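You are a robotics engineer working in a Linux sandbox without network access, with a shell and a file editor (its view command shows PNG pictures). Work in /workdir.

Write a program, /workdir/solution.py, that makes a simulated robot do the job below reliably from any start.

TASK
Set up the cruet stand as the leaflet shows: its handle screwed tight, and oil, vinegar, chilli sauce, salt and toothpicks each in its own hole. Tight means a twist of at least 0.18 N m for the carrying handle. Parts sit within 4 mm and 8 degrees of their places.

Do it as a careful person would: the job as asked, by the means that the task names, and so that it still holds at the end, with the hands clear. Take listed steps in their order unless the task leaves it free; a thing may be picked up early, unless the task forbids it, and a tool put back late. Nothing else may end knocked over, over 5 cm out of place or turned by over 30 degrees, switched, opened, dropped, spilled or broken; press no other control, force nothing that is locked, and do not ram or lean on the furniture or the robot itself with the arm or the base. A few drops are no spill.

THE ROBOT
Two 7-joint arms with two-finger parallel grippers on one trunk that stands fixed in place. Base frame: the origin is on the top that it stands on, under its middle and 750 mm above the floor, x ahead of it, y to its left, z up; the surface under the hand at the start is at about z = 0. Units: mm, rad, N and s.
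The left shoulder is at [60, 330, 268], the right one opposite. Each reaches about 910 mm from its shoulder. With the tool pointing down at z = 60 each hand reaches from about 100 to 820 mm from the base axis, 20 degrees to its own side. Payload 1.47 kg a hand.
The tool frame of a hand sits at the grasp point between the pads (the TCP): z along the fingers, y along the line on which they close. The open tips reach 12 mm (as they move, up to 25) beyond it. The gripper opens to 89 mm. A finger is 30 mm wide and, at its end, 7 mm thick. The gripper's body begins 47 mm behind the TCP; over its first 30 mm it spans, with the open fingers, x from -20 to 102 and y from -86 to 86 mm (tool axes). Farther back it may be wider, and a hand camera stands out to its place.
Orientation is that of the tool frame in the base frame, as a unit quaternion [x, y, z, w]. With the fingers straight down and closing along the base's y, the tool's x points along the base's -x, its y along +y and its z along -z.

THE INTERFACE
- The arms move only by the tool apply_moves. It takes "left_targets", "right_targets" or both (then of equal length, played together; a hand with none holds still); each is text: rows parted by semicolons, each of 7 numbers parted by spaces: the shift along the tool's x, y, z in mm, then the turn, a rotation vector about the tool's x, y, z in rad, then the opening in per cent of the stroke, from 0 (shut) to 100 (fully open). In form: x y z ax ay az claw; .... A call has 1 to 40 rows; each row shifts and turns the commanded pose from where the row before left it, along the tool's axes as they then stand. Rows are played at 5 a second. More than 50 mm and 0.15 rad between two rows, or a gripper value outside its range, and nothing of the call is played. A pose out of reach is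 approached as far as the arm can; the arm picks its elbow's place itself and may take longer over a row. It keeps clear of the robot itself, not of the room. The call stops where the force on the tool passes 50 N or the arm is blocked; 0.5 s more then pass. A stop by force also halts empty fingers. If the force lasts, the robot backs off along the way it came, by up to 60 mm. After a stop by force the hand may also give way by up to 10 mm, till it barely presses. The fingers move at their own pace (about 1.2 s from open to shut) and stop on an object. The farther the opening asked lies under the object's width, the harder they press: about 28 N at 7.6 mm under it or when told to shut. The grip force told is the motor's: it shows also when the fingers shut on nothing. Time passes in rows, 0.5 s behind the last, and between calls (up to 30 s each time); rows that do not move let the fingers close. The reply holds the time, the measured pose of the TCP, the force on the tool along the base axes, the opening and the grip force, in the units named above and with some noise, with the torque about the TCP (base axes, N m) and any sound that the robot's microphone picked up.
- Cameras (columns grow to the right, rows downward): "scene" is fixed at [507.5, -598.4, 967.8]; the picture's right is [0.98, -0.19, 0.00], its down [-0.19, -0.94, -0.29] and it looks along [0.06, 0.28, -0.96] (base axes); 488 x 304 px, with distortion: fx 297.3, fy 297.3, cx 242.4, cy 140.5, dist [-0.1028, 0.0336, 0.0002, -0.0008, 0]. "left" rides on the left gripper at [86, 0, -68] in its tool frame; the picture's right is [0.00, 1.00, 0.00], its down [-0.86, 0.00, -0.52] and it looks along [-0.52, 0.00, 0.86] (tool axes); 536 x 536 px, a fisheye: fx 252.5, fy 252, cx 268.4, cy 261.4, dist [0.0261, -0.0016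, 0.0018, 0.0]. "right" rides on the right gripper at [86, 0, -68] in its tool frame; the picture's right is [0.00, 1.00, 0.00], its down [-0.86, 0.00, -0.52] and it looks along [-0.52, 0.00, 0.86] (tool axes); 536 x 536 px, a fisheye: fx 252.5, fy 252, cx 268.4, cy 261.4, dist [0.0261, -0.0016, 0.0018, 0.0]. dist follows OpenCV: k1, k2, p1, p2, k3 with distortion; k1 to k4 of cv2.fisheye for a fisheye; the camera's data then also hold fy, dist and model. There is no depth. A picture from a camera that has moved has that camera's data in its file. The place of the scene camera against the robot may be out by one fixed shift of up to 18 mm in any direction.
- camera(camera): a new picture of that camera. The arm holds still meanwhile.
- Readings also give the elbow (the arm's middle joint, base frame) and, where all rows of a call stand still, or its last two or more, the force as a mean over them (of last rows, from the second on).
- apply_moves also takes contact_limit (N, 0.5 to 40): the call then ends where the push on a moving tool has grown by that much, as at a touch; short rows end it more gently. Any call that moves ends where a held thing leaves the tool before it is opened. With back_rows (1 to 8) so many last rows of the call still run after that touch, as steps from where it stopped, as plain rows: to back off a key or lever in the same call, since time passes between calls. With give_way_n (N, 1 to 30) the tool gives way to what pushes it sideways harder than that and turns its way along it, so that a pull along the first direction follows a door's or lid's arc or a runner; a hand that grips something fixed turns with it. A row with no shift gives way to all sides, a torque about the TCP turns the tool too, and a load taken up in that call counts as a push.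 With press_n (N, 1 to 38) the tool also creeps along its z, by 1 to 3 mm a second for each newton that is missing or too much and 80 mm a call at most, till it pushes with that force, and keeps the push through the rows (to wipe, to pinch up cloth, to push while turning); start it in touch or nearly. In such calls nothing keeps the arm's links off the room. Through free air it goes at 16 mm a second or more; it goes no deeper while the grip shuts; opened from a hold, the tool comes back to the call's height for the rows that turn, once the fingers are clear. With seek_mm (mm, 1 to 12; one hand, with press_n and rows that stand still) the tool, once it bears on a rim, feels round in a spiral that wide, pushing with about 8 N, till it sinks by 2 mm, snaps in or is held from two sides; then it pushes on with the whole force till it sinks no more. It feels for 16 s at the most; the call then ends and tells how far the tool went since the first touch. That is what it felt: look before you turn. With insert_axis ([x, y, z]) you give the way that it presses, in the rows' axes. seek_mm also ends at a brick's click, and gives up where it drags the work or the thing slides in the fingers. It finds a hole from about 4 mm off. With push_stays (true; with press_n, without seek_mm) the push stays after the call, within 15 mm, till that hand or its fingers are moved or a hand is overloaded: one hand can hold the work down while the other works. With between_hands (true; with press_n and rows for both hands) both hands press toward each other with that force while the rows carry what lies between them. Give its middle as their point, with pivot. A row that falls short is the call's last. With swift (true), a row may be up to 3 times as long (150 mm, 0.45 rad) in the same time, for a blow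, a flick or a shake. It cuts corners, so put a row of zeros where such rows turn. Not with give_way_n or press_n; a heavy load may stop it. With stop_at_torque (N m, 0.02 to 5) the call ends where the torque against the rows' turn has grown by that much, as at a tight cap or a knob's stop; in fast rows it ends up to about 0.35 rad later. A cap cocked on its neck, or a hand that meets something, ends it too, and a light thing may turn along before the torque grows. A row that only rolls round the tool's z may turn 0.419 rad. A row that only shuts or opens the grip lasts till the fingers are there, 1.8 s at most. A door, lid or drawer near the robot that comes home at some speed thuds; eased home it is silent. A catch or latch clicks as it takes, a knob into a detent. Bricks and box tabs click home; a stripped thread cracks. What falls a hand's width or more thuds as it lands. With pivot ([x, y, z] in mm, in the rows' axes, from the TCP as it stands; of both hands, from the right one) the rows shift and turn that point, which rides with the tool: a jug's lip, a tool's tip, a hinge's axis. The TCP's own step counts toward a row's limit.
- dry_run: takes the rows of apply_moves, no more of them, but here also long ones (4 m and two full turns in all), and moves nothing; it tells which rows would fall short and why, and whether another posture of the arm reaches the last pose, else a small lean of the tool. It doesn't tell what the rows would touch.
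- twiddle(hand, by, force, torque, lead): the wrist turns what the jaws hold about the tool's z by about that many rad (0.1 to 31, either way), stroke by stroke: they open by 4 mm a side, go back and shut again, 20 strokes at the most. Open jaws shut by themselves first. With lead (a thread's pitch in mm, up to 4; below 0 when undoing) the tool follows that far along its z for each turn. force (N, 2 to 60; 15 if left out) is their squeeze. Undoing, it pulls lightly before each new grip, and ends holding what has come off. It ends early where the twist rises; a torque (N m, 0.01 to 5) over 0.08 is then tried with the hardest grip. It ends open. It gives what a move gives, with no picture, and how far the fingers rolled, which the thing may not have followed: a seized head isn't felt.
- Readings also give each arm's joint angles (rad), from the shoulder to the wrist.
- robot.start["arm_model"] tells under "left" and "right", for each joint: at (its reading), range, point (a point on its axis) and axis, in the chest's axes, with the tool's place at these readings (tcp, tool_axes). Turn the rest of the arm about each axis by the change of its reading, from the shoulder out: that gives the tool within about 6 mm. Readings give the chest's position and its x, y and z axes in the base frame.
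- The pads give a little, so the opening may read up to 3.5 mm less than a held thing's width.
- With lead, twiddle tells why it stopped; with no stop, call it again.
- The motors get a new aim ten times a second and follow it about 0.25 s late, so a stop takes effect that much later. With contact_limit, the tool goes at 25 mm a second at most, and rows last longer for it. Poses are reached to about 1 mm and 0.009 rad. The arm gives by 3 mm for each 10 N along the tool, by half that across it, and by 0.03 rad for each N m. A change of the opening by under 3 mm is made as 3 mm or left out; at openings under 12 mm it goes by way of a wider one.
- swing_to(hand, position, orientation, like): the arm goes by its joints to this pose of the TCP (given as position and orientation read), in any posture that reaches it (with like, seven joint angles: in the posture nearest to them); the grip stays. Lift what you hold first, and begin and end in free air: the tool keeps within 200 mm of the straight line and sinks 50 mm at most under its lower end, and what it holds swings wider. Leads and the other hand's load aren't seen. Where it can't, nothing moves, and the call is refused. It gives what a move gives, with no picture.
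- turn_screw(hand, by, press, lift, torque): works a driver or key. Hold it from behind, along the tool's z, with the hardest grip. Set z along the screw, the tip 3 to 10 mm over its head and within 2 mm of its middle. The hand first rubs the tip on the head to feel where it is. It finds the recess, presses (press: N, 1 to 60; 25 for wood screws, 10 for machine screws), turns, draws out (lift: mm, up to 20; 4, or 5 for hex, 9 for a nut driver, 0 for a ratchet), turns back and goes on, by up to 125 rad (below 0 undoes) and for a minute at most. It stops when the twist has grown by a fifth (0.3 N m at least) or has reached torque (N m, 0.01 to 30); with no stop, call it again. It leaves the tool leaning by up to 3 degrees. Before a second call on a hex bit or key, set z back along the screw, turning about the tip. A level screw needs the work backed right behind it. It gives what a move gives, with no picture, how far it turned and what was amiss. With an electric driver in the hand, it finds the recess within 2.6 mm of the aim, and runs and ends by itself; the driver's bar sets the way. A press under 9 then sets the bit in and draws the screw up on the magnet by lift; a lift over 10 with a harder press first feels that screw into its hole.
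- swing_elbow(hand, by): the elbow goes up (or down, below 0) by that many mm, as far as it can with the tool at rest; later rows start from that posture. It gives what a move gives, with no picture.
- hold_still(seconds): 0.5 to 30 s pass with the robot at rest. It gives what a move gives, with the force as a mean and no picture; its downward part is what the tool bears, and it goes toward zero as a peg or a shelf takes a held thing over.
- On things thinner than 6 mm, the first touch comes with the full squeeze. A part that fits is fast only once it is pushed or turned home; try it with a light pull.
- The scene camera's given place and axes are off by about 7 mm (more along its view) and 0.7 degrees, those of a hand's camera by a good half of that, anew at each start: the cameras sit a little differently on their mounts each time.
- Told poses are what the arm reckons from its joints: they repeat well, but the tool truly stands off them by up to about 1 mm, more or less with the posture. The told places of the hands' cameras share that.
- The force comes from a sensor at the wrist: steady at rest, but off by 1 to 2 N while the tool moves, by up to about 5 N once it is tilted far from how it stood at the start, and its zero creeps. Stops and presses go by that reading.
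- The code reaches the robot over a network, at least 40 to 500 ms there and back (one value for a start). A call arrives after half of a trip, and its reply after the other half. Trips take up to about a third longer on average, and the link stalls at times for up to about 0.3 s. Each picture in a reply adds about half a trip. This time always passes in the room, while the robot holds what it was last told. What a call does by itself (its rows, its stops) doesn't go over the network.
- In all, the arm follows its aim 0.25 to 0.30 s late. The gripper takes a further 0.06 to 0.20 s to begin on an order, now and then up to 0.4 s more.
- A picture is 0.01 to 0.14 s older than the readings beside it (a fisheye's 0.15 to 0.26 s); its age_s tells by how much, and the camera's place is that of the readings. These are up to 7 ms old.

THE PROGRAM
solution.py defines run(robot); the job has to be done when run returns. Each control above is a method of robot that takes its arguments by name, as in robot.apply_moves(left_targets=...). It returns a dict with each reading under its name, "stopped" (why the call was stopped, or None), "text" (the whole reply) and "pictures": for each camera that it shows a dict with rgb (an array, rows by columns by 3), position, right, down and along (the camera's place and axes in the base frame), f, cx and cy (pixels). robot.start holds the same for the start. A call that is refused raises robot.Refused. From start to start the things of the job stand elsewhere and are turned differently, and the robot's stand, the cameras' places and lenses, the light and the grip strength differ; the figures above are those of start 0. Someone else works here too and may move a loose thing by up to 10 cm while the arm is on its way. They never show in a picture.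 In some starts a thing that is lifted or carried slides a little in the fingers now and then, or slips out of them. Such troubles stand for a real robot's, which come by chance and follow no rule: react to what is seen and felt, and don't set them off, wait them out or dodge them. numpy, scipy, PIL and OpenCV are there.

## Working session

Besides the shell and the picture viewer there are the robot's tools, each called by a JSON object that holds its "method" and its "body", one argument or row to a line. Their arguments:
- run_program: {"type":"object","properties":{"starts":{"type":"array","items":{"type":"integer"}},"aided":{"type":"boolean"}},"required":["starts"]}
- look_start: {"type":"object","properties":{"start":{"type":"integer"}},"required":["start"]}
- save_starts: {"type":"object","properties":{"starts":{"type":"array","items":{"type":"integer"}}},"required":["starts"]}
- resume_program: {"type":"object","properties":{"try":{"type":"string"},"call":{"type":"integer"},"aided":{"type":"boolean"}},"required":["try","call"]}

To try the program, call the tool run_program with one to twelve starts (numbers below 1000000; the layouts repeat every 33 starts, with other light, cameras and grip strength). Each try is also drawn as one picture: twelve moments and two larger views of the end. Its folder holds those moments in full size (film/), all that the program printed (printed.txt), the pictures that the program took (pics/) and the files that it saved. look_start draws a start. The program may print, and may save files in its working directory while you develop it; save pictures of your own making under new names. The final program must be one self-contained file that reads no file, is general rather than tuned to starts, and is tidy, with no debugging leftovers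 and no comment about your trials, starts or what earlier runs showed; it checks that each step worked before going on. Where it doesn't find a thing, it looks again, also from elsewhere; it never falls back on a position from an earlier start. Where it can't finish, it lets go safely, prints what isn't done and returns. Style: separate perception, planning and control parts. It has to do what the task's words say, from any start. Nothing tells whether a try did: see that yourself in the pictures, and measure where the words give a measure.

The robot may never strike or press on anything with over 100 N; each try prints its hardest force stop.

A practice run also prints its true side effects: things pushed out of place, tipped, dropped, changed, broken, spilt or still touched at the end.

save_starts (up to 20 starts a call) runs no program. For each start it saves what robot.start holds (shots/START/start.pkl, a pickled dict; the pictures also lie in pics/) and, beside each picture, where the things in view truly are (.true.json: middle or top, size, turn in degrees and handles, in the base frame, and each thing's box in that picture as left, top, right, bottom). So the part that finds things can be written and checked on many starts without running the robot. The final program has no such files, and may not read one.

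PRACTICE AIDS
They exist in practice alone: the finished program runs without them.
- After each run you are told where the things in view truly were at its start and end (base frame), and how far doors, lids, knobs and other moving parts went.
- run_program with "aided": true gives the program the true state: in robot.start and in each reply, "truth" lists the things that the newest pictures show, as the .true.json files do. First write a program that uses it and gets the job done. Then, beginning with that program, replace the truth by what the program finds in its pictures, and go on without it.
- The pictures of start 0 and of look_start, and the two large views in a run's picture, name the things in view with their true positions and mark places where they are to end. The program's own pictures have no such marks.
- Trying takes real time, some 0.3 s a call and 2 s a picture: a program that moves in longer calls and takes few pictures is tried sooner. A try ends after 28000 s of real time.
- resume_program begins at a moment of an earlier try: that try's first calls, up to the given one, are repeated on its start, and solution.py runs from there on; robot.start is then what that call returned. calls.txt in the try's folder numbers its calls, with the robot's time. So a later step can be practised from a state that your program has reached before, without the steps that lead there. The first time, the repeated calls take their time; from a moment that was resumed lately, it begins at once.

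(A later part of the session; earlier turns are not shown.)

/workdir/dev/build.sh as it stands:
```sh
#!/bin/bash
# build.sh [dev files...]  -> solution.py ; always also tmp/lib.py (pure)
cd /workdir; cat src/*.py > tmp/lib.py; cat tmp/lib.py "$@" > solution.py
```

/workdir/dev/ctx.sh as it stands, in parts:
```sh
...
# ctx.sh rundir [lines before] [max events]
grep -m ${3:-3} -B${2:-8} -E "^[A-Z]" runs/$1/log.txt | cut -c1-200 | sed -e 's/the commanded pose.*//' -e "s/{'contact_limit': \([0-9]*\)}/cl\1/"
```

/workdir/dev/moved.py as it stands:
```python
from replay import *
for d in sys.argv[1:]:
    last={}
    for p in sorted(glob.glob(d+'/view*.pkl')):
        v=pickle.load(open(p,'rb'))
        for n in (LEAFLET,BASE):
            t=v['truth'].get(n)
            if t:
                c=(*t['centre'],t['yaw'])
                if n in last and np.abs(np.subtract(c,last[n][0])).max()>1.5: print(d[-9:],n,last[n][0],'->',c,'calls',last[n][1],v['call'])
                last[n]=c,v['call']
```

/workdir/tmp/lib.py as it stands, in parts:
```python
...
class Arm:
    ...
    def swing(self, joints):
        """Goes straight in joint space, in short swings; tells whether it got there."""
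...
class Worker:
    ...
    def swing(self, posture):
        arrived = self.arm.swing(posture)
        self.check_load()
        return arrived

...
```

```bash
cd /workdir; awk '/take_hold plate/{f=1} f{print}' runs/029_start142/log.txt | cut -c1-170 | sed -e 's/the commanded pose.*//' | head -40
```

```text
 == take_hold plate
 transfers 0.7s [(25.4, 24, 54), (25.6, 24, 54)]
 route 0.0s 1
  #29 203s swing  p [488.8, 248.4, 250.4] w 0.0/23 F [0.0, 0.0, 0.3] Tz 0.01 dq 0.09 q [ 1.9  0.2 -1.9  2.   0.4  1.3  2.5]  
  #30 205s swing  p [537.8, 279.1, 279.0] w 0.0/23 F [-0.1, -0.1, 0.3] Tz 0.01 dq 0.06 q [ 2.2 -0.3 -2.   1.7  0.   1.5  2.5]  
  #31 206s swing  p [595.1, 344.6, 179.7] w 0.0/23 F [-0.2, -0.6, 0.2] Tz 0.0 dq 0.02 q [ 2.4 -0.8 -2.1  1.4 -0.4  1.6  2.5]  
  #33 208s apply  p [595.1, 344.9, 179.5] w 53.2/0 F [-0.1, -0.5, 0.4] Tz 0.0  
 fit18 plate: [586.  331.6  25.3] yaw 154.4 lean 25.8 moved [-0.2 -0.2 -0.3] sup 0.95/293 err [-0.1 -0.5 -0.7] truetilt 25
  #36 214s apply {'contact_limit': 6} p [595.4, 344.0, 105.2] w 53.2/0 F [0.1, -0.1, 0.6] Tz 0.01  
 fit25 plate: [586.1 331.4  25.2] yaw 154.4 lean 25.7 moved [ 0.1 -0.2 -0. ] sup 0.94/266 err [-0.  -0.7 -0.7] truetilt 25
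  #39 219s apply {'contact_limit': 4} p [595.2, 344.4, 59.4] w 53.2/0 F [-0.2, -0.2, 0.5] Tz 0.02  
  #40 221s apply  p [595.2, 344.5, 59.6] w 22.0/28 F [-0.2, -0.5, 0.7] Tz 0.0  
  #41 224s apply  p [594.9, 344.5, 179.6] w 22.0/28 F [-0.4, -0.3, -0.9] Tz 0.01  
 fit32 plate: [586.7 331.7 145.3] yaw 154.6 lean 25.2 moved [0.7 0.2 0.3] sup 0.93/220 err [-0.4 -0.5 -0.6] truetilt 25
 == insert
 == carry
 route 0.0s 1
  #44 227s swing  p [537.2, 289.1, 255.0] w 22.0/27 F [0.0, -0.1, -0.6] Tz 0.01 dq 0.05 q [ 2.1 -0.2 -1.9  1.8 -0.1  1.3  2.2]  
  #45 229s swing  p [467.0, 323.6, 179.5] w 22.0/28 F [0.1, -1.0, -0.9] Tz 0.01 dq 0.01 q [ 1.9  0.4 -1.8  2.3  0.2  1.1  1.9]  
 fit33 plate: [466.9 325.9 142.4] yaw 135.1 lean 0.3 moved [ 0.3  0.4 -0.1] sup 0.91/221 err [-0.2 -0.2 -0.6] truetilt 0
  #49 234s apply {'contact_limit': 6} p [466.7, 323.3, 119.0] w 22.0/28 F [0.0, -0.5, -0.4] Tz 0.0  
 fit34 plate: [465.8 325.2  82.2] yaw 135.2 lean 0.5 moved [-0.1 -0.   0.5] sup 0.86/221 err [-0.1  0.2  0.2] truetilt 0
  #52 237s apply {'contact_limit': 6} p [466.8, 322.4, 118.9] w 22.0/28 F [-0.3, -0.3, -1.0] Tz 0.01  
 == lower
  #53 242s apply {'contact_limit': 4} p [466.3, 323.3, 79.1] w 22.0/28 F [0.1, -0.7, 0.2] Tz 0.04 STOP stopped in row 19 (left hand): touch; 
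 height plate 0.1
 == let_go
  #54 243s apply  p [466.2, 323.4, 79.1] w 35.6/0 F [-0.1, -0.6, 0.2] Tz 0.01  
  #55 248s apply {'contact_limit': 8} p [466.7, 324.0, 179.7] w 35.6/0 F [0.3, -0.6, 0.3] Tz 0.01  
 == verify plate
 fit35 plate: [465.5 325.7  41.6] yaw 135.2 lean 0.0 moved [-0.8  0.6 -0.4] sup 0.97/282 err [-0.5 -0.3 -0.4] truetilt 0
 fit36 plate: [465.6 325.7  41.3] yaw 135.2 lean 0.1 moved [ 0.  -0.1 -0.3] sup 0.97/282 err [-0.4 -0.3 -0.7] truetilt 0
Plate done
 FINAL {'base': ([467.0, 325.0, 37.0], 135.0, 0), 'plate': ([466.0, 326.0, 52.0], 135.0, 0), 'oil': ([292.0, 569.0, 63.0], 177.0, 0), 'vinegar': ([598.0, 416.0, 63.0], -9
```

```bash
cd /workdir; dev/build.sh dev/trace.py
```

```text
(no output)
```

{"method": "run_program", "body": {
  "starts": [146,147,148,149,150,151,152,153,154,155,156,157],
  "aided": true
}}

```text
start 146: the program ran to its end; ended at 680 s after 373 calls; force stops 0; side effects: none; picture: runs/030_start146/film.png
truly, at the start (base frame, mm): cruet base middle [435.0, -216.0, 37.0], turned -145.0 degrees; cruet plate middle [365.0, -515.0, 10.0], turned -144.0 degrees; olive oil cruet middle [628.0, -349.0, 63.0], turned -29.0 degrees; vinegar cruet middle [594.0, -268.0, 63.0], turned 40.0 degrees; chilli sauce cruet middle [546.0, -386.0, 48.0], turned 39.0 degrees; salt shaker middle [485.0, -334.0, 35.0], turned 157.0 degrees; toothpick holder middle [719.0, -272.0, 38.0], turned -87.0 degrees; carrying handle middle [306.0, -347.0, 14.0], turned -125.0 degrees; leaflet middle [215.0, -56.0, 133.0], turned 45.0 degrees
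truly, at the end (base frame, mm): cruet base middle [431.0, -227.0, 37.0], turned -147.0 degrees; cruet plate middle [431.0, -227.0, 52.0], turned -146.0 degrees; olive oil cruet middle [487.0, -218.0, 77.0], turned -99.0 degrees; vinegar cruet middle [401.0, -276.0, 77.0], turned 103.0 degrees; chilli sauce cruet middle [412.0, -197.0, 62.0], turned -109.0 degrees; salt shaker middle [460.0, -169.0, 49.0], turned 129.0 degrees; toothpick holder middle [367.0, -232.0, 52.0], turned -173.0 degrees; carrying handle middle [431.0, -227.0, 117.0], turned 78.0 degrees; leaflet middle [215.0, -56.0, 133.0], turned 45.0 degrees
All parts are in their places. The handle is tight, at 0.25 N m.

start 147: the program ran to its end; ended at 586 s after 348 calls; force stops 0; side effects: none; picture: runs/030_start147/film.png
truly, at the start (base frame, mm): cruet base middle [452.0, 292.0, 37.0], turned -101.0 degrees; cruet plate middle [636.0, 193.0, 10.0], turned 55.0 degrees; olive oil cruet middle [615.0, 420.0, 63.0], turned 115.0 degrees; vinegar cruet middle [408.0, 572.0, 63.0], turned 149.0 degrees; chilli sauce cruet middle [569.0, 519.0, 48.0], turned 70.0 degrees; salt shaker middle [359.0, 469.0, 35.0], turned -154.0 degrees; toothpick holder middle [455.0, 517.0, 38.0], turned -21.0 degrees; carrying handle middle [566.0, 400.0, 14.0], turned 121.0 degrees; leaflet middle [302.0, 79.0, 133.0], turned 132.0 degrees
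truly, at the end (base frame, mm): cruet base middle [459.0, 290.0, 37.0], turned -103.0 degrees; cruet plate middle [459.0, 289.0, 52.0], turned 77.0 degrees; olive oil cruet middle [423.0, 243.0, 77.0], turned 119.0 degrees; vinegar cruet middle [447.0, 344.0, 77.0], turned 150.0 degrees; chilli sauce cruet middle [493.0, 281.0, 62.0], turned 116.0 degrees; salt shaker middle [477.0, 228.0, 49.0], turned 178.0 degrees; toothpick holder middle [503.0, 336.0, 52.0], turned -122.0 degrees; carrying handle middle [459.0, 290.0, 117.0], turned -121.0 degrees; leaflet middle [302.0, 79.0, 133.0], turned 132.0 degrees
All parts are in their places. The handle is tight, at 0.26 N m.

start 148: the program ran to its end; ended at 697 s after 376 calls; force stops 0; side effects: none; picture: runs/030_start148/film.png
truly, at the start (base frame, mm): cruet base middle [467.0, -325.0, 37.0], turned 45.0 degrees; cruet plate middle [362.0, -544.0, 10.0], turned 107.0 degrees; olive oil cruet middle [568.0, -68.0, 63.0], turned -55.0 degrees; vinegar cruet middle [564.0, -182.0, 63.0], turned 14.0 degrees; chilli sauce cruet middle [754.0, -191.0, 48.0], turned -107.0 degrees; salt shaker middle [701.0, -291.0, 35.0], turned -129.0 degrees; toothpick holder middle [614.0, -332.0, 38.0], turned -146.0 degrees; carrying handle middle [574.0, -426.0, 14.0], turned 14.0 degrees; leaflet middle [284.0, -115.0, 133.0], turned 37.0 degrees
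truly, at the end (base frame, mm): cruet base middle [479.0, -318.0, 37.0], turned 39.0 degrees; cruet plate middle [479.0, -318.0, 52.0], turned -141.0 degrees; olive oil cruet middle [533.0, -304.0, 77.0], turned -121.0 degrees; vinegar cruet middle [453.0, -370.0, 77.0], turned 67.0 degrees; chilli sauce cruet middle [457.0, -291.0, 62.0], turned -152.0 degrees; salt shaker middle [503.0, -258.0, 49.0], turned 109.0 degrees; toothpick holder middle [416.0, -328.0, 52.0], turned -123.0 degrees; carrying handle middle [479.0, -318.0, 117.0], turned -146.0 degrees; leaflet middle [284.0, -115.0, 133.0], turned 37.0 degrees
Setback: the salt is not in the fingers.
All parts are in their places. The handle is tight, at 0.26 N m.

start 149: the program ran to its end; ended at 551 s after 342 calls; force stops 0; side effects: none; picture: runs/030_start149/film.png
truly, at the start (base frame, mm): cruet base middle [453.0, -222.0, 37.0], turned -48.0 degrees; cruet plate middle [278.0, -272.0, 10.0], turned 139.0 degrees; olive oil cruet middle [568.0, -71.0, 63.0], turned -139.0 degrees; vinegar cruet middle [461.0, -59.0, 63.0], turned -129.0 degrees; chilli sauce cruet middle [612.0, -153.0, 48.0], turned 167.0 degrees; salt shaker middle [552.0, -347.0, 35.0], turned 60.0 degrees; toothpick holder middle [582.0, -200.0, 38.0], turned -40.0 degrees; carrying handle middle [423.0, -460.0, 14.0], turned 16.0 degrees; leaflet middle [204.0, -35.0, 133.0], turned 45.0 degrees
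truly, at the end (base frame, mm): cruet base middle [449.0, -226.0, 37.0], turned -50.0 degrees; cruet plate middle [448.0, -225.0, 52.0], turned 130.0 degrees; olive oil cruet middle [462.0, -280.0, 77.0], turned -160.0 degrees; vinegar cruet middle [396.0, -201.0, 77.0], turned 168.0 degrees; chilli sauce cruet middle [475.0, -203.0, 62.0], turned 133.0 degrees; salt shaker middle [508.0, -249.0, 49.0], turned 114.0 degrees; toothpick holder middle [438.0, -162.0, 52.0], turned -46.0 degrees; carrying handle middle [449.0, -226.0, 117.0], turned -20.0 degrees; leaflet middle [204.0, -35.0, 133.0], turned 45.0 degrees
All parts are in their places. The handle is tight, at 0.26 N m.

start 150: the program ran to its end; ended at 769 s after 400 calls; force stops 0; side effects: none; picture: runs/030_start150/film.png
truly, at the start (base frame, mm): cruet base middle [499.0, 242.0, 37.0], turned -42.0 degrees; cruet plate middle [675.0, 160.0, 10.0], turned 45.0 degrees; olive oil cruet middle [373.0, 547.0, 63.0], turned -39.0 degrees; vinegar cruet middle [305.0, 418.0, 63.0], turned 45.0 degrees; chilli sauce cruet middle [370.0, 650.0, 48.0], turned -117.0 degrees; salt shaker middle [261.0, 480.0, 35.0], turned 77.0 degrees; toothpick holder middle [546.0, 490.0, 38.0], turned 55.0 degrees; carrying handle middle [566.0, 384.0, 14.0], turned 147.0 degrees; leaflet middle [308.0, 57.0, 133.0], turned 130.0 degrees
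truly, at the end (base frame, mm): cruet base middle [517.0, 241.0, 37.0], turned -45.0 degrees; cruet plate middle [518.0, 240.0, 52.0], turned -45.0 degrees; olive oil cruet middle [498.0, 293.0, 77.0], turned -112.0 degrees; vinegar cruet middle [571.0, 222.0, 77.0], turned -58.0 degrees; chilli sauce cruet middle [493.0, 215.0, 62.0], turned 77.0 degrees; salt shaker middle [457.0, 257.0, 49.0], turned -103.0 degrees; toothpick holder middle [536.0, 179.0, 52.0], turned -5.0 degrees; carrying handle middle [517.0, 241.0, 117.0], turned 120.0 degrees; leaflet middle [308.0, 57.0, 133.0], turned 130.0 degrees
All parts are in their places. The handle is tight, at 0.24 N m.

start 151: the program ran to its end; ended at 635 s after 358 calls; force stops 0; side effects: none; picture: runs/030_start151/film.png
truly, at the start (base frame, mm): cruet base middle [525.0, -293.0, 37.0], turned -129.0 degrees; cruet plate middle [314.0, -403.0, 10.0], turned 148.0 degrees; olive oil cruet middle [647.0, -104.0, 63.0], turned -167.0 degrees; vinegar cruet middle [701.0, -202.0, 63.0], turned 47.0 degrees; chilli sauce cruet middle [447.0, -182.0, 48.0], turned -119.0 degrees; salt shaker middle [609.0, -380.0, 35.0], turned -130.0 degrees; toothpick holder middle [513.0, -94.0, 38.0], turned 151.0 degrees; carrying handle middle [389.0, -562.0, 14.0], turned 73.0 degrees; leaflet middle [227.0, -71.0, 133.0], turned 46.0 degrees
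truly, at the end (base frame, mm): cruet base middle [524.0, -294.0, 37.0], turned -127.0 degrees; cruet plate middle [525.0, -293.0, 52.0], turned -127.0 degrees; olive oil cruet middle [574.0, -267.0, 77.0], turned 168.0 degrees; vinegar cruet middle [513.0, -350.0, 77.0], turned -79.0 degrees; chilli sauce cruet middle [497.0, -272.0, 62.0], turned 22.0 degrees; salt shaker middle [533.0, -230.0, 49.0], turned -152.0 degrees; toothpick holder middle [466.0, -319.0, 52.0], turned -141.0 degrees; carrying handle middle [524.0, -294.0, 117.0], turned -159.0 degrees; leaflet middle [227.0, -71.0, 133.0], turned 46.0 degrees
All parts are in their places. The handle is tight, at 0.26 N m.

start 152: the program ran to its end; ended at 908 s after 437 calls; force stops 0; side effects: none; picture: runs/030_start152/film.png
truly, at the start (base frame, mm): cruet base middle [374.0, 342.0, 37.0], turned 141.0 degrees; cruet plate middle [657.0, 264.0, 10.0], turned -8.0 degrees; olive oil cruet middle [226.0, 435.0, 63.0], turned -172.0 degrees; vinegar cruet middle [332.0, 538.0, 63.0], turned 154.0 degrees; chilli sauce cruet middle [346.0, 625.0, 48.0], turned -95.0 degrees; salt shaker middle [499.0, 470.0, 35.0], turned 38.0 degrees; toothpick holder middle [432.0, 502.0, 38.0], turned -115.0 degrees; carrying handle middle [426.0, 595.0, 14.0], turned -169.0 degrees; leaflet middle [298.0, 54.0, 133.0], turned 124.0 degrees
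truly, at the end (base frame, mm): cruet base middle [378.0, 333.0, 37.0], turned 130.0 degrees; cruet plate middle [379.0, 332.0, 52.0], turned -50.0 degrees; olive oil cruet middle [363.0, 386.0, 77.0], turned -96.0 degrees; vinegar cruet middle [428.0, 308.0, 77.0], turned 14.0 degrees; chilli sauce cruet middle [352.0, 308.0, 62.0], turned 100.0 degrees; salt shaker middle [319.0, 355.0, 49.0], turned -50.0 degrees; toothpick holder middle [390.0, 268.0, 52.0], turned 147.0 degrees; carrying handle middle [378.0, 333.0, 117.0], turned -29.0 degrees; leaflet middle [298.0, 54.0, 133.0], turned 124.0 degrees
Setback: the handle is not in the fingers.
Setback: the handle had to be laid in the open first.
Setback: the handle is not in the fingers.
All parts are in their places. The handle is tight, at 0.27 N m.

start 153: the program ran to its end; ended at 682 s after 384 calls; force stops 0; side effects: none; picture: runs/030_start153/film.png
truly, at the start (base frame, mm): cruet base middle [397.0, -396.0, 37.0], turned 152.0 degrees; cruet plate middle [205.0, -517.0, 10.0], turned 79.0 degrees; olive oil cruet middle [597.0, -374.0, 63.0], turned 4.0 degrees; vinegar cruet middle [666.0, -296.0, 63.0], turned -56.0 degrees; chilli sauce cruet middle [481.0, -279.0, 48.0], turned -29.0 degrees; salt shaker middle [501.0, -163.0, 35.0], turned -86.0 degrees; toothpick holder middle [474.0, -546.0, 38.0], turned -115.0 degrees; carrying handle middle [578.0, -505.0, 14.0], turned 23.0 degrees; leaflet middle [276.0, -101.0, 133.0], turned 43.0 degrees
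truly, at the end (base frame, mm): cruet base middle [396.0, -396.0, 37.0], turned 151.0 degrees; cruet plate middle [396.0, -397.0, 52.0], turned 151.0 degrees; olive oil cruet middle [429.0, -442.0, 77.0], turned -132.0 degrees; vinegar cruet middle [339.0, -393.0, 77.0], turned 80.0 degrees; chilli sauce cruet middle [412.0, -366.0, 62.0], turned -28.0 degrees; salt shaker middle [460.0, -397.0, 49.0], turned -85.0 degrees; toothpick holder middle [363.0, -342.0, 52.0], turned 19.0 degrees; carrying handle middle [396.0, -396.0, 117.0], turned 127.0 degrees; leaflet middle [276.0, -101.0, 133.0], turned 43.0 degrees
Setback: the handle is not in the fingers.
All parts are in their places. The handle is tight, at 0.26 N m.

start 154: the program ran to its end; ended at 768 s after 482 calls; force stops 0; side effects: none; picture: runs/030_start154/film.png
truly, at the start (base frame, mm): cruet base middle [455.0, -278.0, 37.0], turned -47.0 degrees; cruet plate middle [298.0, -429.0, 10.0], turned 106.0 degrees; olive oil cruet middle [694.0, -403.0, 63.0], turned 179.0 degrees; vinegar cruet middle [762.0, -216.0, 63.0], turned -132.0 degrees; chilli sauce cruet middle [573.0, -393.0, 48.0], turned -151.0 degrees; salt shaker middle [567.0, -116.0, 35.0], turned -105.0 degrees; toothpick holder middle [621.0, -192.0, 38.0], turned -176.0 degrees; carrying handle middle [511.0, -510.0, 14.0], turned 176.0 degrees; leaflet middle [294.0, -76.0, 133.0], turned 45.0 degrees
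truly, at the end (base frame, mm): cruet base middle [466.0, -274.0, 37.0], turned -52.0 degrees; cruet plate middle [467.0, -274.0, 52.0], turned 128.0 degrees; olive oil cruet middle [480.0, -329.0, 77.0], turned 53.0 degrees; vinegar cruet middle [416.0, -248.0, 77.0], turned -167.0 degrees; chilli sauce cruet middle [495.0, -252.0, 62.0], turned 53.0 degrees; salt shaker middle [527.0, -298.0, 49.0], turned -157.0 degrees; toothpick holder middle [458.0, -211.0, 52.0], turned 131.0 degrees; carrying handle middle [466.0, -274.0, 117.0], turned -67.0 degrees; leaflet middle [294.0, -76.0, 133.0], turned 45.0 degrees
Setback: the plate is no longer where it was.
Setback: the vinegar is not in the fingers.
Setback: the vinegar has shifted too far in the fingers.
All parts are in their places. The handle is tight, at 0.30 N m.

start 155: the program ran to its end; ended at 627 s after 351 calls; force stops 0; side effects: none; picture: runs/030_start155/film.png
truly, at the start (base frame, mm): cruet base middle [477.0, 237.0, 37.0], turned -5.0 degrees; cruet plate middle [728.0, 259.0, 10.0], turned 129.0 degrees; olive oil cruet middle [250.0, 354.0, 63.0], turned 98.0 degrees; vinegar cruet middle [389.0, 395.0, 63.0], turned -4.0 degrees; chilli sauce cruet middle [312.0, 551.0, 48.0], turned 11.0 degrees; salt shaker middle [384.0, 572.0, 35.0], turned -127.0 degrees; toothpick holder middle [289.0, 427.0, 38.0], turned -60.0 degrees; carrying handle middle [484.0, 487.0, 14.0], turned 48.0 degrees; leaflet middle [280.0, 74.0, 133.0], turned 143.0 degrees
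truly, at the end (base frame, mm): cruet base middle [480.0, 237.0, 37.0], turned -5.0 degrees; cruet plate middle [480.0, 237.0, 52.0], turned 175.0 degrees; olive oil cruet middle [530.0, 209.0, 77.0], turned 36.0 degrees; vinegar cruet middle [427.0, 217.0, 77.0], turned 35.0 degrees; chilli sauce cruet middle [483.0, 272.0, 62.0], turned 81.0 degrees; salt shaker middle [539.0, 265.0, 49.0], turned 92.0 degrees; toothpick holder middle [428.0, 274.0, 52.0], turned 11.0 degrees; carrying handle middle [480.0, 237.0, 117.0], turned 10.0 degrees; leaflet middle [280.0, 74.0, 133.0], turned 143.0 degrees
All parts are in their places. The handle is tight, at 0.26 N m.

start 156: the program ran to its end; ended at 566 s after 354 calls; force stops 0; side effects: none; picture: runs/030_start156/film.png
truly, at the start (base frame, mm): cruet base middle [359.0, 367.0, 37.0], turned -60.0 degrees; cruet plate middle [710.0, 230.0, 10.0], turned -136.0 degrees; olive oil cruet middle [220.0, 479.0, 63.0], turned 8.0 degrees; vinegar cruet middle [386.0, 641.0, 63.0], turned 56.0 degrees; chilli sauce cruet middle [579.0, 432.0, 48.0], turned -147.0 degrees; salt shaker middle [495.0, 228.0, 35.0], turned 6.0 degrees; toothpick holder middle [437.0, 511.0, 38.0], turned 108.0 degrees; carrying handle middle [572.0, 298.0, 14.0], turned -111.0 degrees; leaflet middle [277.0, 108.0, 133.0], turned 146.0 degrees
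truly, at the end (base frame, mm): cruet base middle [364.0, 373.0, 37.0], turned -63.0 degrees; cruet plate middle [365.0, 374.0, 52.0], turned 117.0 degrees; olive oil cruet middle [367.0, 318.0, 77.0], turned -129.0 degrees; vinegar cruet middle [319.0, 410.0, 77.0], turned 51.0 degrees; chilli sauce cruet middle [397.0, 390.0, 62.0], turned 30.0 degrees; salt shaker middle [419.0, 338.0, 49.0], turned 95.0 degrees; toothpick holder middle [368.0, 439.0, 52.0], turned 106.0 degrees; carrying handle middle [364.0, 373.0, 117.0], turned 144.0 degrees; leaflet middle [277.0, 108.0, 133.0], turned 146.0 degrees
All parts are in their places. The handle is tight, at 0.28 N m.

start 157: the program ran to its end; ended at 585 s after 375 calls; force stops 0; side effects: none; picture: runs/030_start157/film.png
truly, at the start (base frame, mm): cruet base middle [492.0, -318.0, 37.0], turned 67.0 degrees; cruet plate middle [242.0, -419.0, 10.0], turned 49.0 degrees; olive oil cruet middle [627.0, -117.0, 63.0], turned 121.0 degrees; vinegar cruet middle [444.0, -86.0, 63.0], turned 91.0 degrees; chilli sauce cruet middle [576.0, -51.0, 48.0], turned -59.0 degrees; salt shaker middle [518.0, -22.0, 35.0], turned 137.0 degrees; toothpick holder middle [500.0, 67.0, 38.0], turned -9.0 degrees; carrying handle middle [332.0, -200.0, 14.0], turned 92.0 degrees; leaflet middle [202.0, -69.0, 133.0], turned 39.0 degrees
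truly, at the end (base frame, mm): cruet base middle [491.0, -322.0, 37.0], turned 67.0 degrees; cruet plate middle [492.0, -322.0, 52.0], turned 67.0 degrees; olive oil cruet middle [448.0, -360.0, 77.0], turned 52.0 degrees; vinegar cruet middle [490.0, -264.0, 77.0], turned -34.0 degrees; chilli sauce cruet middle [524.0, -336.0, 62.0], turned -124.0 degrees; salt shaker middle [499.0, -386.0, 49.0], turned -60.0 degrees; toothpick holder middle [544.0, -283.0, 52.0], turned 26.0 degrees; carrying handle middle [491.0, -322.0, 117.0], turned -113.0 degrees; leaflet middle [202.0, -69.0, 133.0], turned 39.0 degrees
All parts are in their places. The handle is tight, at 0.25 N m.
```

View /workdir/runs/030_start150/film.png

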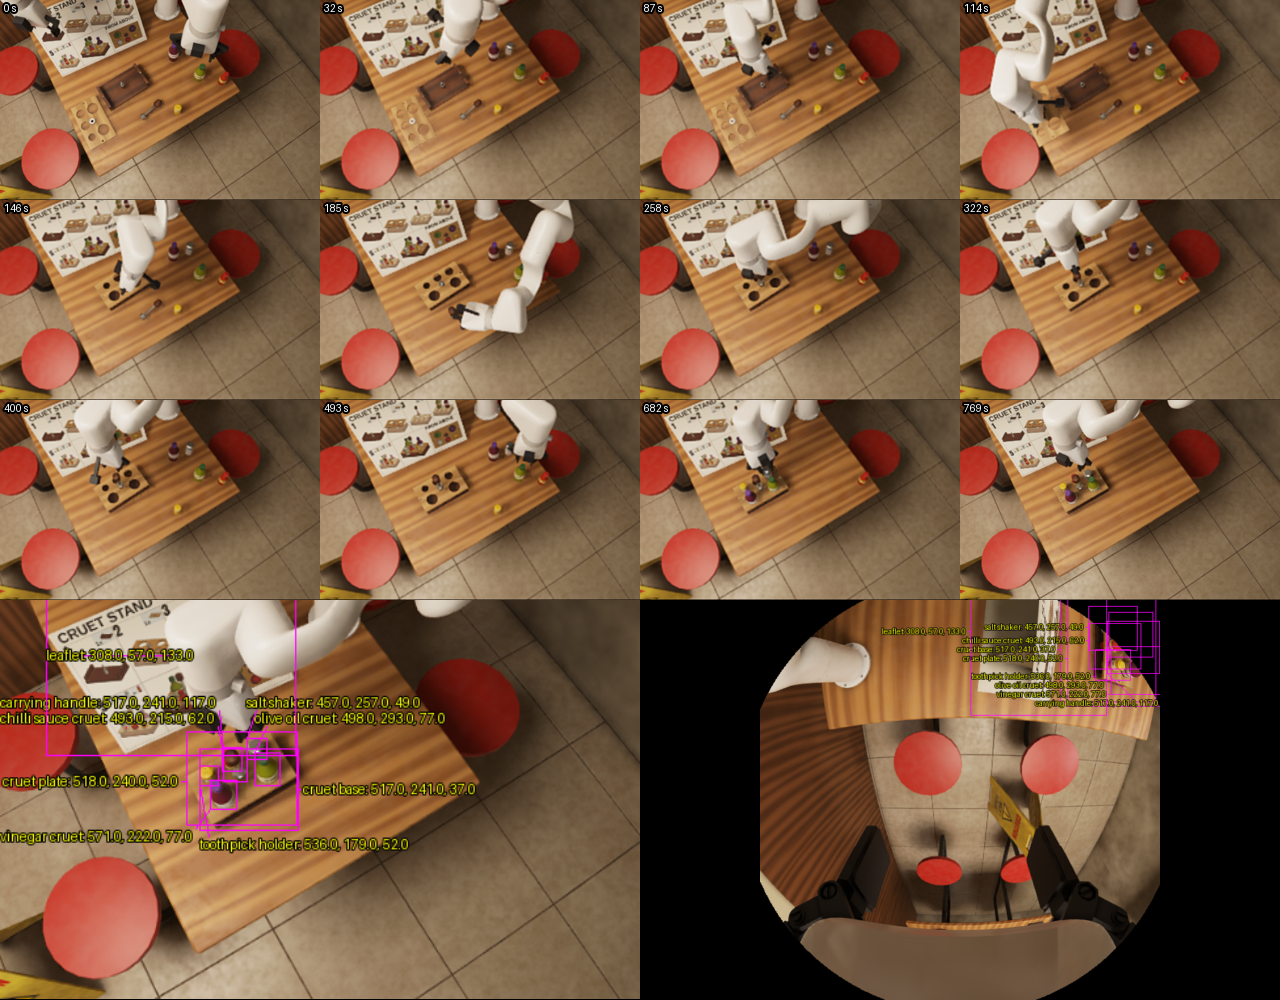

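```bash
cd /workdir; cat > dev/summ.sh <<'EOF'
#!/bin/bash
# summ.sh RUNNUMBER : margins of a batch
for d in /workdir/runs/$1_*; do echo -n "${d##*start} grip $(grep -o ' w [0-9.]*/[0-9]*' $d/log.txt | cut -d/ -f2 | sort -n | tail -1) h:"; grep "^ height" $d/log.txt | awk '{printf " %s", $NF}'; echo -n " | seeks $(grep -c seek_mm $d/log.txt) strokes $(grep -c '^ strokes' $d/log.txt) runin $(grep -c stop_at_torque $d/log.txt) surveys $(grep -c '== survey' $d/log.txt) vos $(grep -c '== views_of' $d/log.txt) refused $(grep -c REFUSED $d/log.txt) noroute $(grep -c 'route.*None' $d/log.txt) glidestops $(grep -E "contact_limit': (6|8|10)\}.*STOP|swing.*STOP" $d/log.txt | wc -l)"; echo; done
EOF
chmod +x dev/summ.sh; dev/summ.sh 030; python3 dev/moved.py runs/030_* | grep leaflet
```

```text
146 grip 24 h: -0.2 0.4 5.9 1.7 1.6 1.7 1.4 2.2 | seeks 0 strokes 8 runin 6 surveys 1 vos 2 refused 0 noroute 1 glidestops 0
147 grip 28 h: -0.4 -0.8 5.5 1.4 1.8 0.2 0.7 1.9 | seeks 0 strokes 7 runin 6 surveys 1 vos 2 refused 0 noroute 0 glidestops 0
148 grip 28 h: -0.4 -0.3 5.6 2.0 1.4 0.5 0.9 2.2 | seeks 0 strokes 7 runin 6 surveys 2 vos 2 refused 0 noroute 0 glidestops 0
149 grip 28 h: 0.1 1.1 5.6 1.8 1.7 0.3 0.9 2.4 | seeks 0 strokes 7 runin 6 surveys 1 vos 2 refused 0 noroute 0 glidestops 0
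150 grip 22 h: 0.3 0.3 5.9 2.8 1.6 0.5 0.9 2.1 | seeks 0 strokes 9 runin 6 surveys 1 vos 2 refused 2 noroute 2 glidestops 0
151 grip 29 h: -1.3 -0.0 5.6 2.7 2.0 0.3 1.4 1.3 | seeks 0 strokes 7 runin 6 surveys 1 vos 2 refused 0 noroute 0 glidestops 0
152 grip 29 h: 0.4 1.0 -0.0 5.7 2.4 1.9 0.6 0.9 2.2 | seeks 0 strokes 7 runin 6 surveys 3 vos 2 refused 0 noroute 0 glidestops 0
153 grip 29 h: -0.3 -0.1 5.6 1.9 1.9 4.4 0.9 2.1 | seeks 0 strokes 7 runin 6 surveys 2 vos 2 refused 0 noroute 0 glidestops 0
154 grip 29 h: 0.2 0.3 5.3 1.6 4.3 1.1 0.7 0.8 3.3 | seeks 0 strokes 9 runin 7 surveys 4 vos 2 refused 5 noroute 2 glidestops 0
155 grip 29 h: -0.3 0.5 5.6 2.3 1.8 0.1 1.3 2.1 | seeks 0 strokes 7 runin 6 surveys 1 vos 2 refused 0 noroute 0 glidestops 0
156 grip 29 h: 20.0 0.5 5.6 2.4 1.2 0.3 0.8 2.1 | seeks 1 strokes 7 runin 6 surveys 1 vos 2 refused 1 noroute 0 glidestops 0
157 grip 22 h: -0.2 0.3 6.1 1.7 1.5 0.2 1.1 2.2 | seeks 0 strokes 8 runin 6 surveys 1 vos 2 refused 0 noroute 0 glidestops 0
```

```bash
cd /workdir && wc -l src/*.py && cat dev/build.sh && cat src/50_job.py
```

```text
  369 src/10_models.py
  142 src/20_perception.py
  147 src/22_fit.py
  255 src/24_detect.py
  300 src/30_planning.py
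  117 src/40_control.py
  336 src/45_worker.py
  126 src/50_job.py
 1792 total
#!/bin/bash
# build.sh [dev files...]  -> solution.py ; always also tmp/lib.py (pure)
cd /workdir; cat src/*.py > tmp/lib.py; cat tmp/lib.py "$@" > solution.py


# ======================================================================================
# THE JOB
# ======================================================================================

TIGHT = 0.18  # N m
PRESS = 6  # N on the handle while it is turned, so that the light stand doesn't turn along
ATTEMPTS = 10  # for each step

# How far above its seat a part begins to enter the stand, and how far above it may come to rest.
# The handle rests on the first turn of its thread.
ENTRIES = {PLATE: (STUD_TOP - WALL_TOP, 3), HANDLE: (STUD_TOP - WALL_TOP - BOSS_TOP, 9)} \
    | {name: (WALL_TOP + PLATE_THICKNESS - FLOOR_TOP, 6) for name in CONDIMENTS}


def install(worker, name):
    """Brings a part to its seat in the stand and keeps hold of it there. One that lies is stood up first."""
    if worker.load and worker.load.name != name:
        worker.set_down()
    if name not in worker.things:
        raise worker.upset(f"the {name} is nowhere to be seen")
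    if is_lying(worker.origin if worker.load else worker.things[name]):
        if not worker.load:
            worker.pick_up(name, *worker.table_seats(name, worker.things[name]))
        worker.set_down()
        if is_lying(worker.things[name]):
            raise Setback(f"the {name} had to be laid in the open first")
    if not worker.load:
        worker.pick_up(name, worker.things[worker.tracker.stand] @ SEATS[name])
    rim, leeway = ENTRIES[name]
    seat, height = worker.insert(rim, leeway)
    if not -5 < height < leeway:
        raise Setback(f"the {name} didn't come to rest in its place")
    worker.tracker.assembled.append(name)
    worker.things[name] = seat


def run_in(worker):
    """Spins the handle down its thread, stroke by stroke, until it meets resistance."""
    for _ in range(20):
        with worker.holding_knob() as sweep:
            worker.arm.stay(2, press_n=PRESS)
            worker.arm.roll_by(sweep, 0.25, press_n=PRESS, stop_at_torque=0.15)
            if worker.arm.stopped:
                return
    raise Setback("the handle turns without end")


def tighten(worker, wanted):
    """One slow stroke, up to the wanted twist; returns the twist that two readings at least have shown."""
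    twists = [0.0, 0.0]
    with worker.holding_knob():
        idle = worker.arm.torque[2]
        worker.arm.stay(2, press_n=PRESS)
        while len(twists) < 14 and twists[-2] < wanted:
            worker.arm.roll_by(0.1, 0.05, press_n=PRESS)
            twists = sorted(twists + [worker.arm.torque[2] - idle])
    return twists[-2]


def fit_handle(worker):
    """Mounts the handle and screws it tight, with as much to spare as the fingers can give."""
    if HANDLE not in worker.tracker.assembled:
        install(worker, HANDLE)
        worker.let_go()
    twists = [0.0]
    for wanted in TIGHT * np.linspace(1.4, 1.0, 9):
        if twists[-1] < TIGHT / 2:
            run_in(worker)
        twists.append(tighten(worker, wanted))
        if max(twists) >= wanted:
            break
    worker.verify(HANDLE)
    worker.twist = max(twists)


def fit_part(worker, name):
    if name not in worker.tracker.assembled:
        install(worker, name)
        worker.let_go()
    worker.verify(name)


def inspect(worker):
    """Looks the stand over from all sides; returns the parts that aren't seen in their places."""
    views = worker.views_of_stand()
    worker.expect(views, PLATE)
    tracker = worker.tracker
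    return [name for name in SEATS if name not in tracker.assembled or not tracker.sits_in_place(views, name)]


def persist(worker, step):
    """Works at a step until it is done, mending what goes wrong on the way."""
    trouble = None
    for _ in range(ATTEMPTS):
        try:
            if trouble:
                worker.recover(trouble)
            if worker.needs_survey:
                worker.survey()
            return step(worker)
        except (Setback, worker.robot.Refused) as setback:
            print(f"Setback: {setback}.")
            trouble = setback
    raise trouble


def run(robot):
    worker = Worker(robot)
    undone = list(SEATS)  # in the leaflet's order
    try:
        worker.prepare()
        for _ in range(3):
            while undone:
                persist(worker, fit_handle if undone[0] == HANDLE else partial(fit_part, name=undone[0]))
                del undone[0]
            undone = persist(worker, inspect)
            if not undone:
                verdict = "tight" if worker.twist >= TIGHT else "NOT tight enough"
                print(f"All parts are in their places. The handle is {verdict}, at {worker.twist:.2f} N m.")
                return
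    except (Setback, robot.Refused) as setback:
        print(f"Giving up: {setback}.")
    worker.leave_off()
    print(f"Not done: {', '.join(undone) or 'the last check'}.")
```

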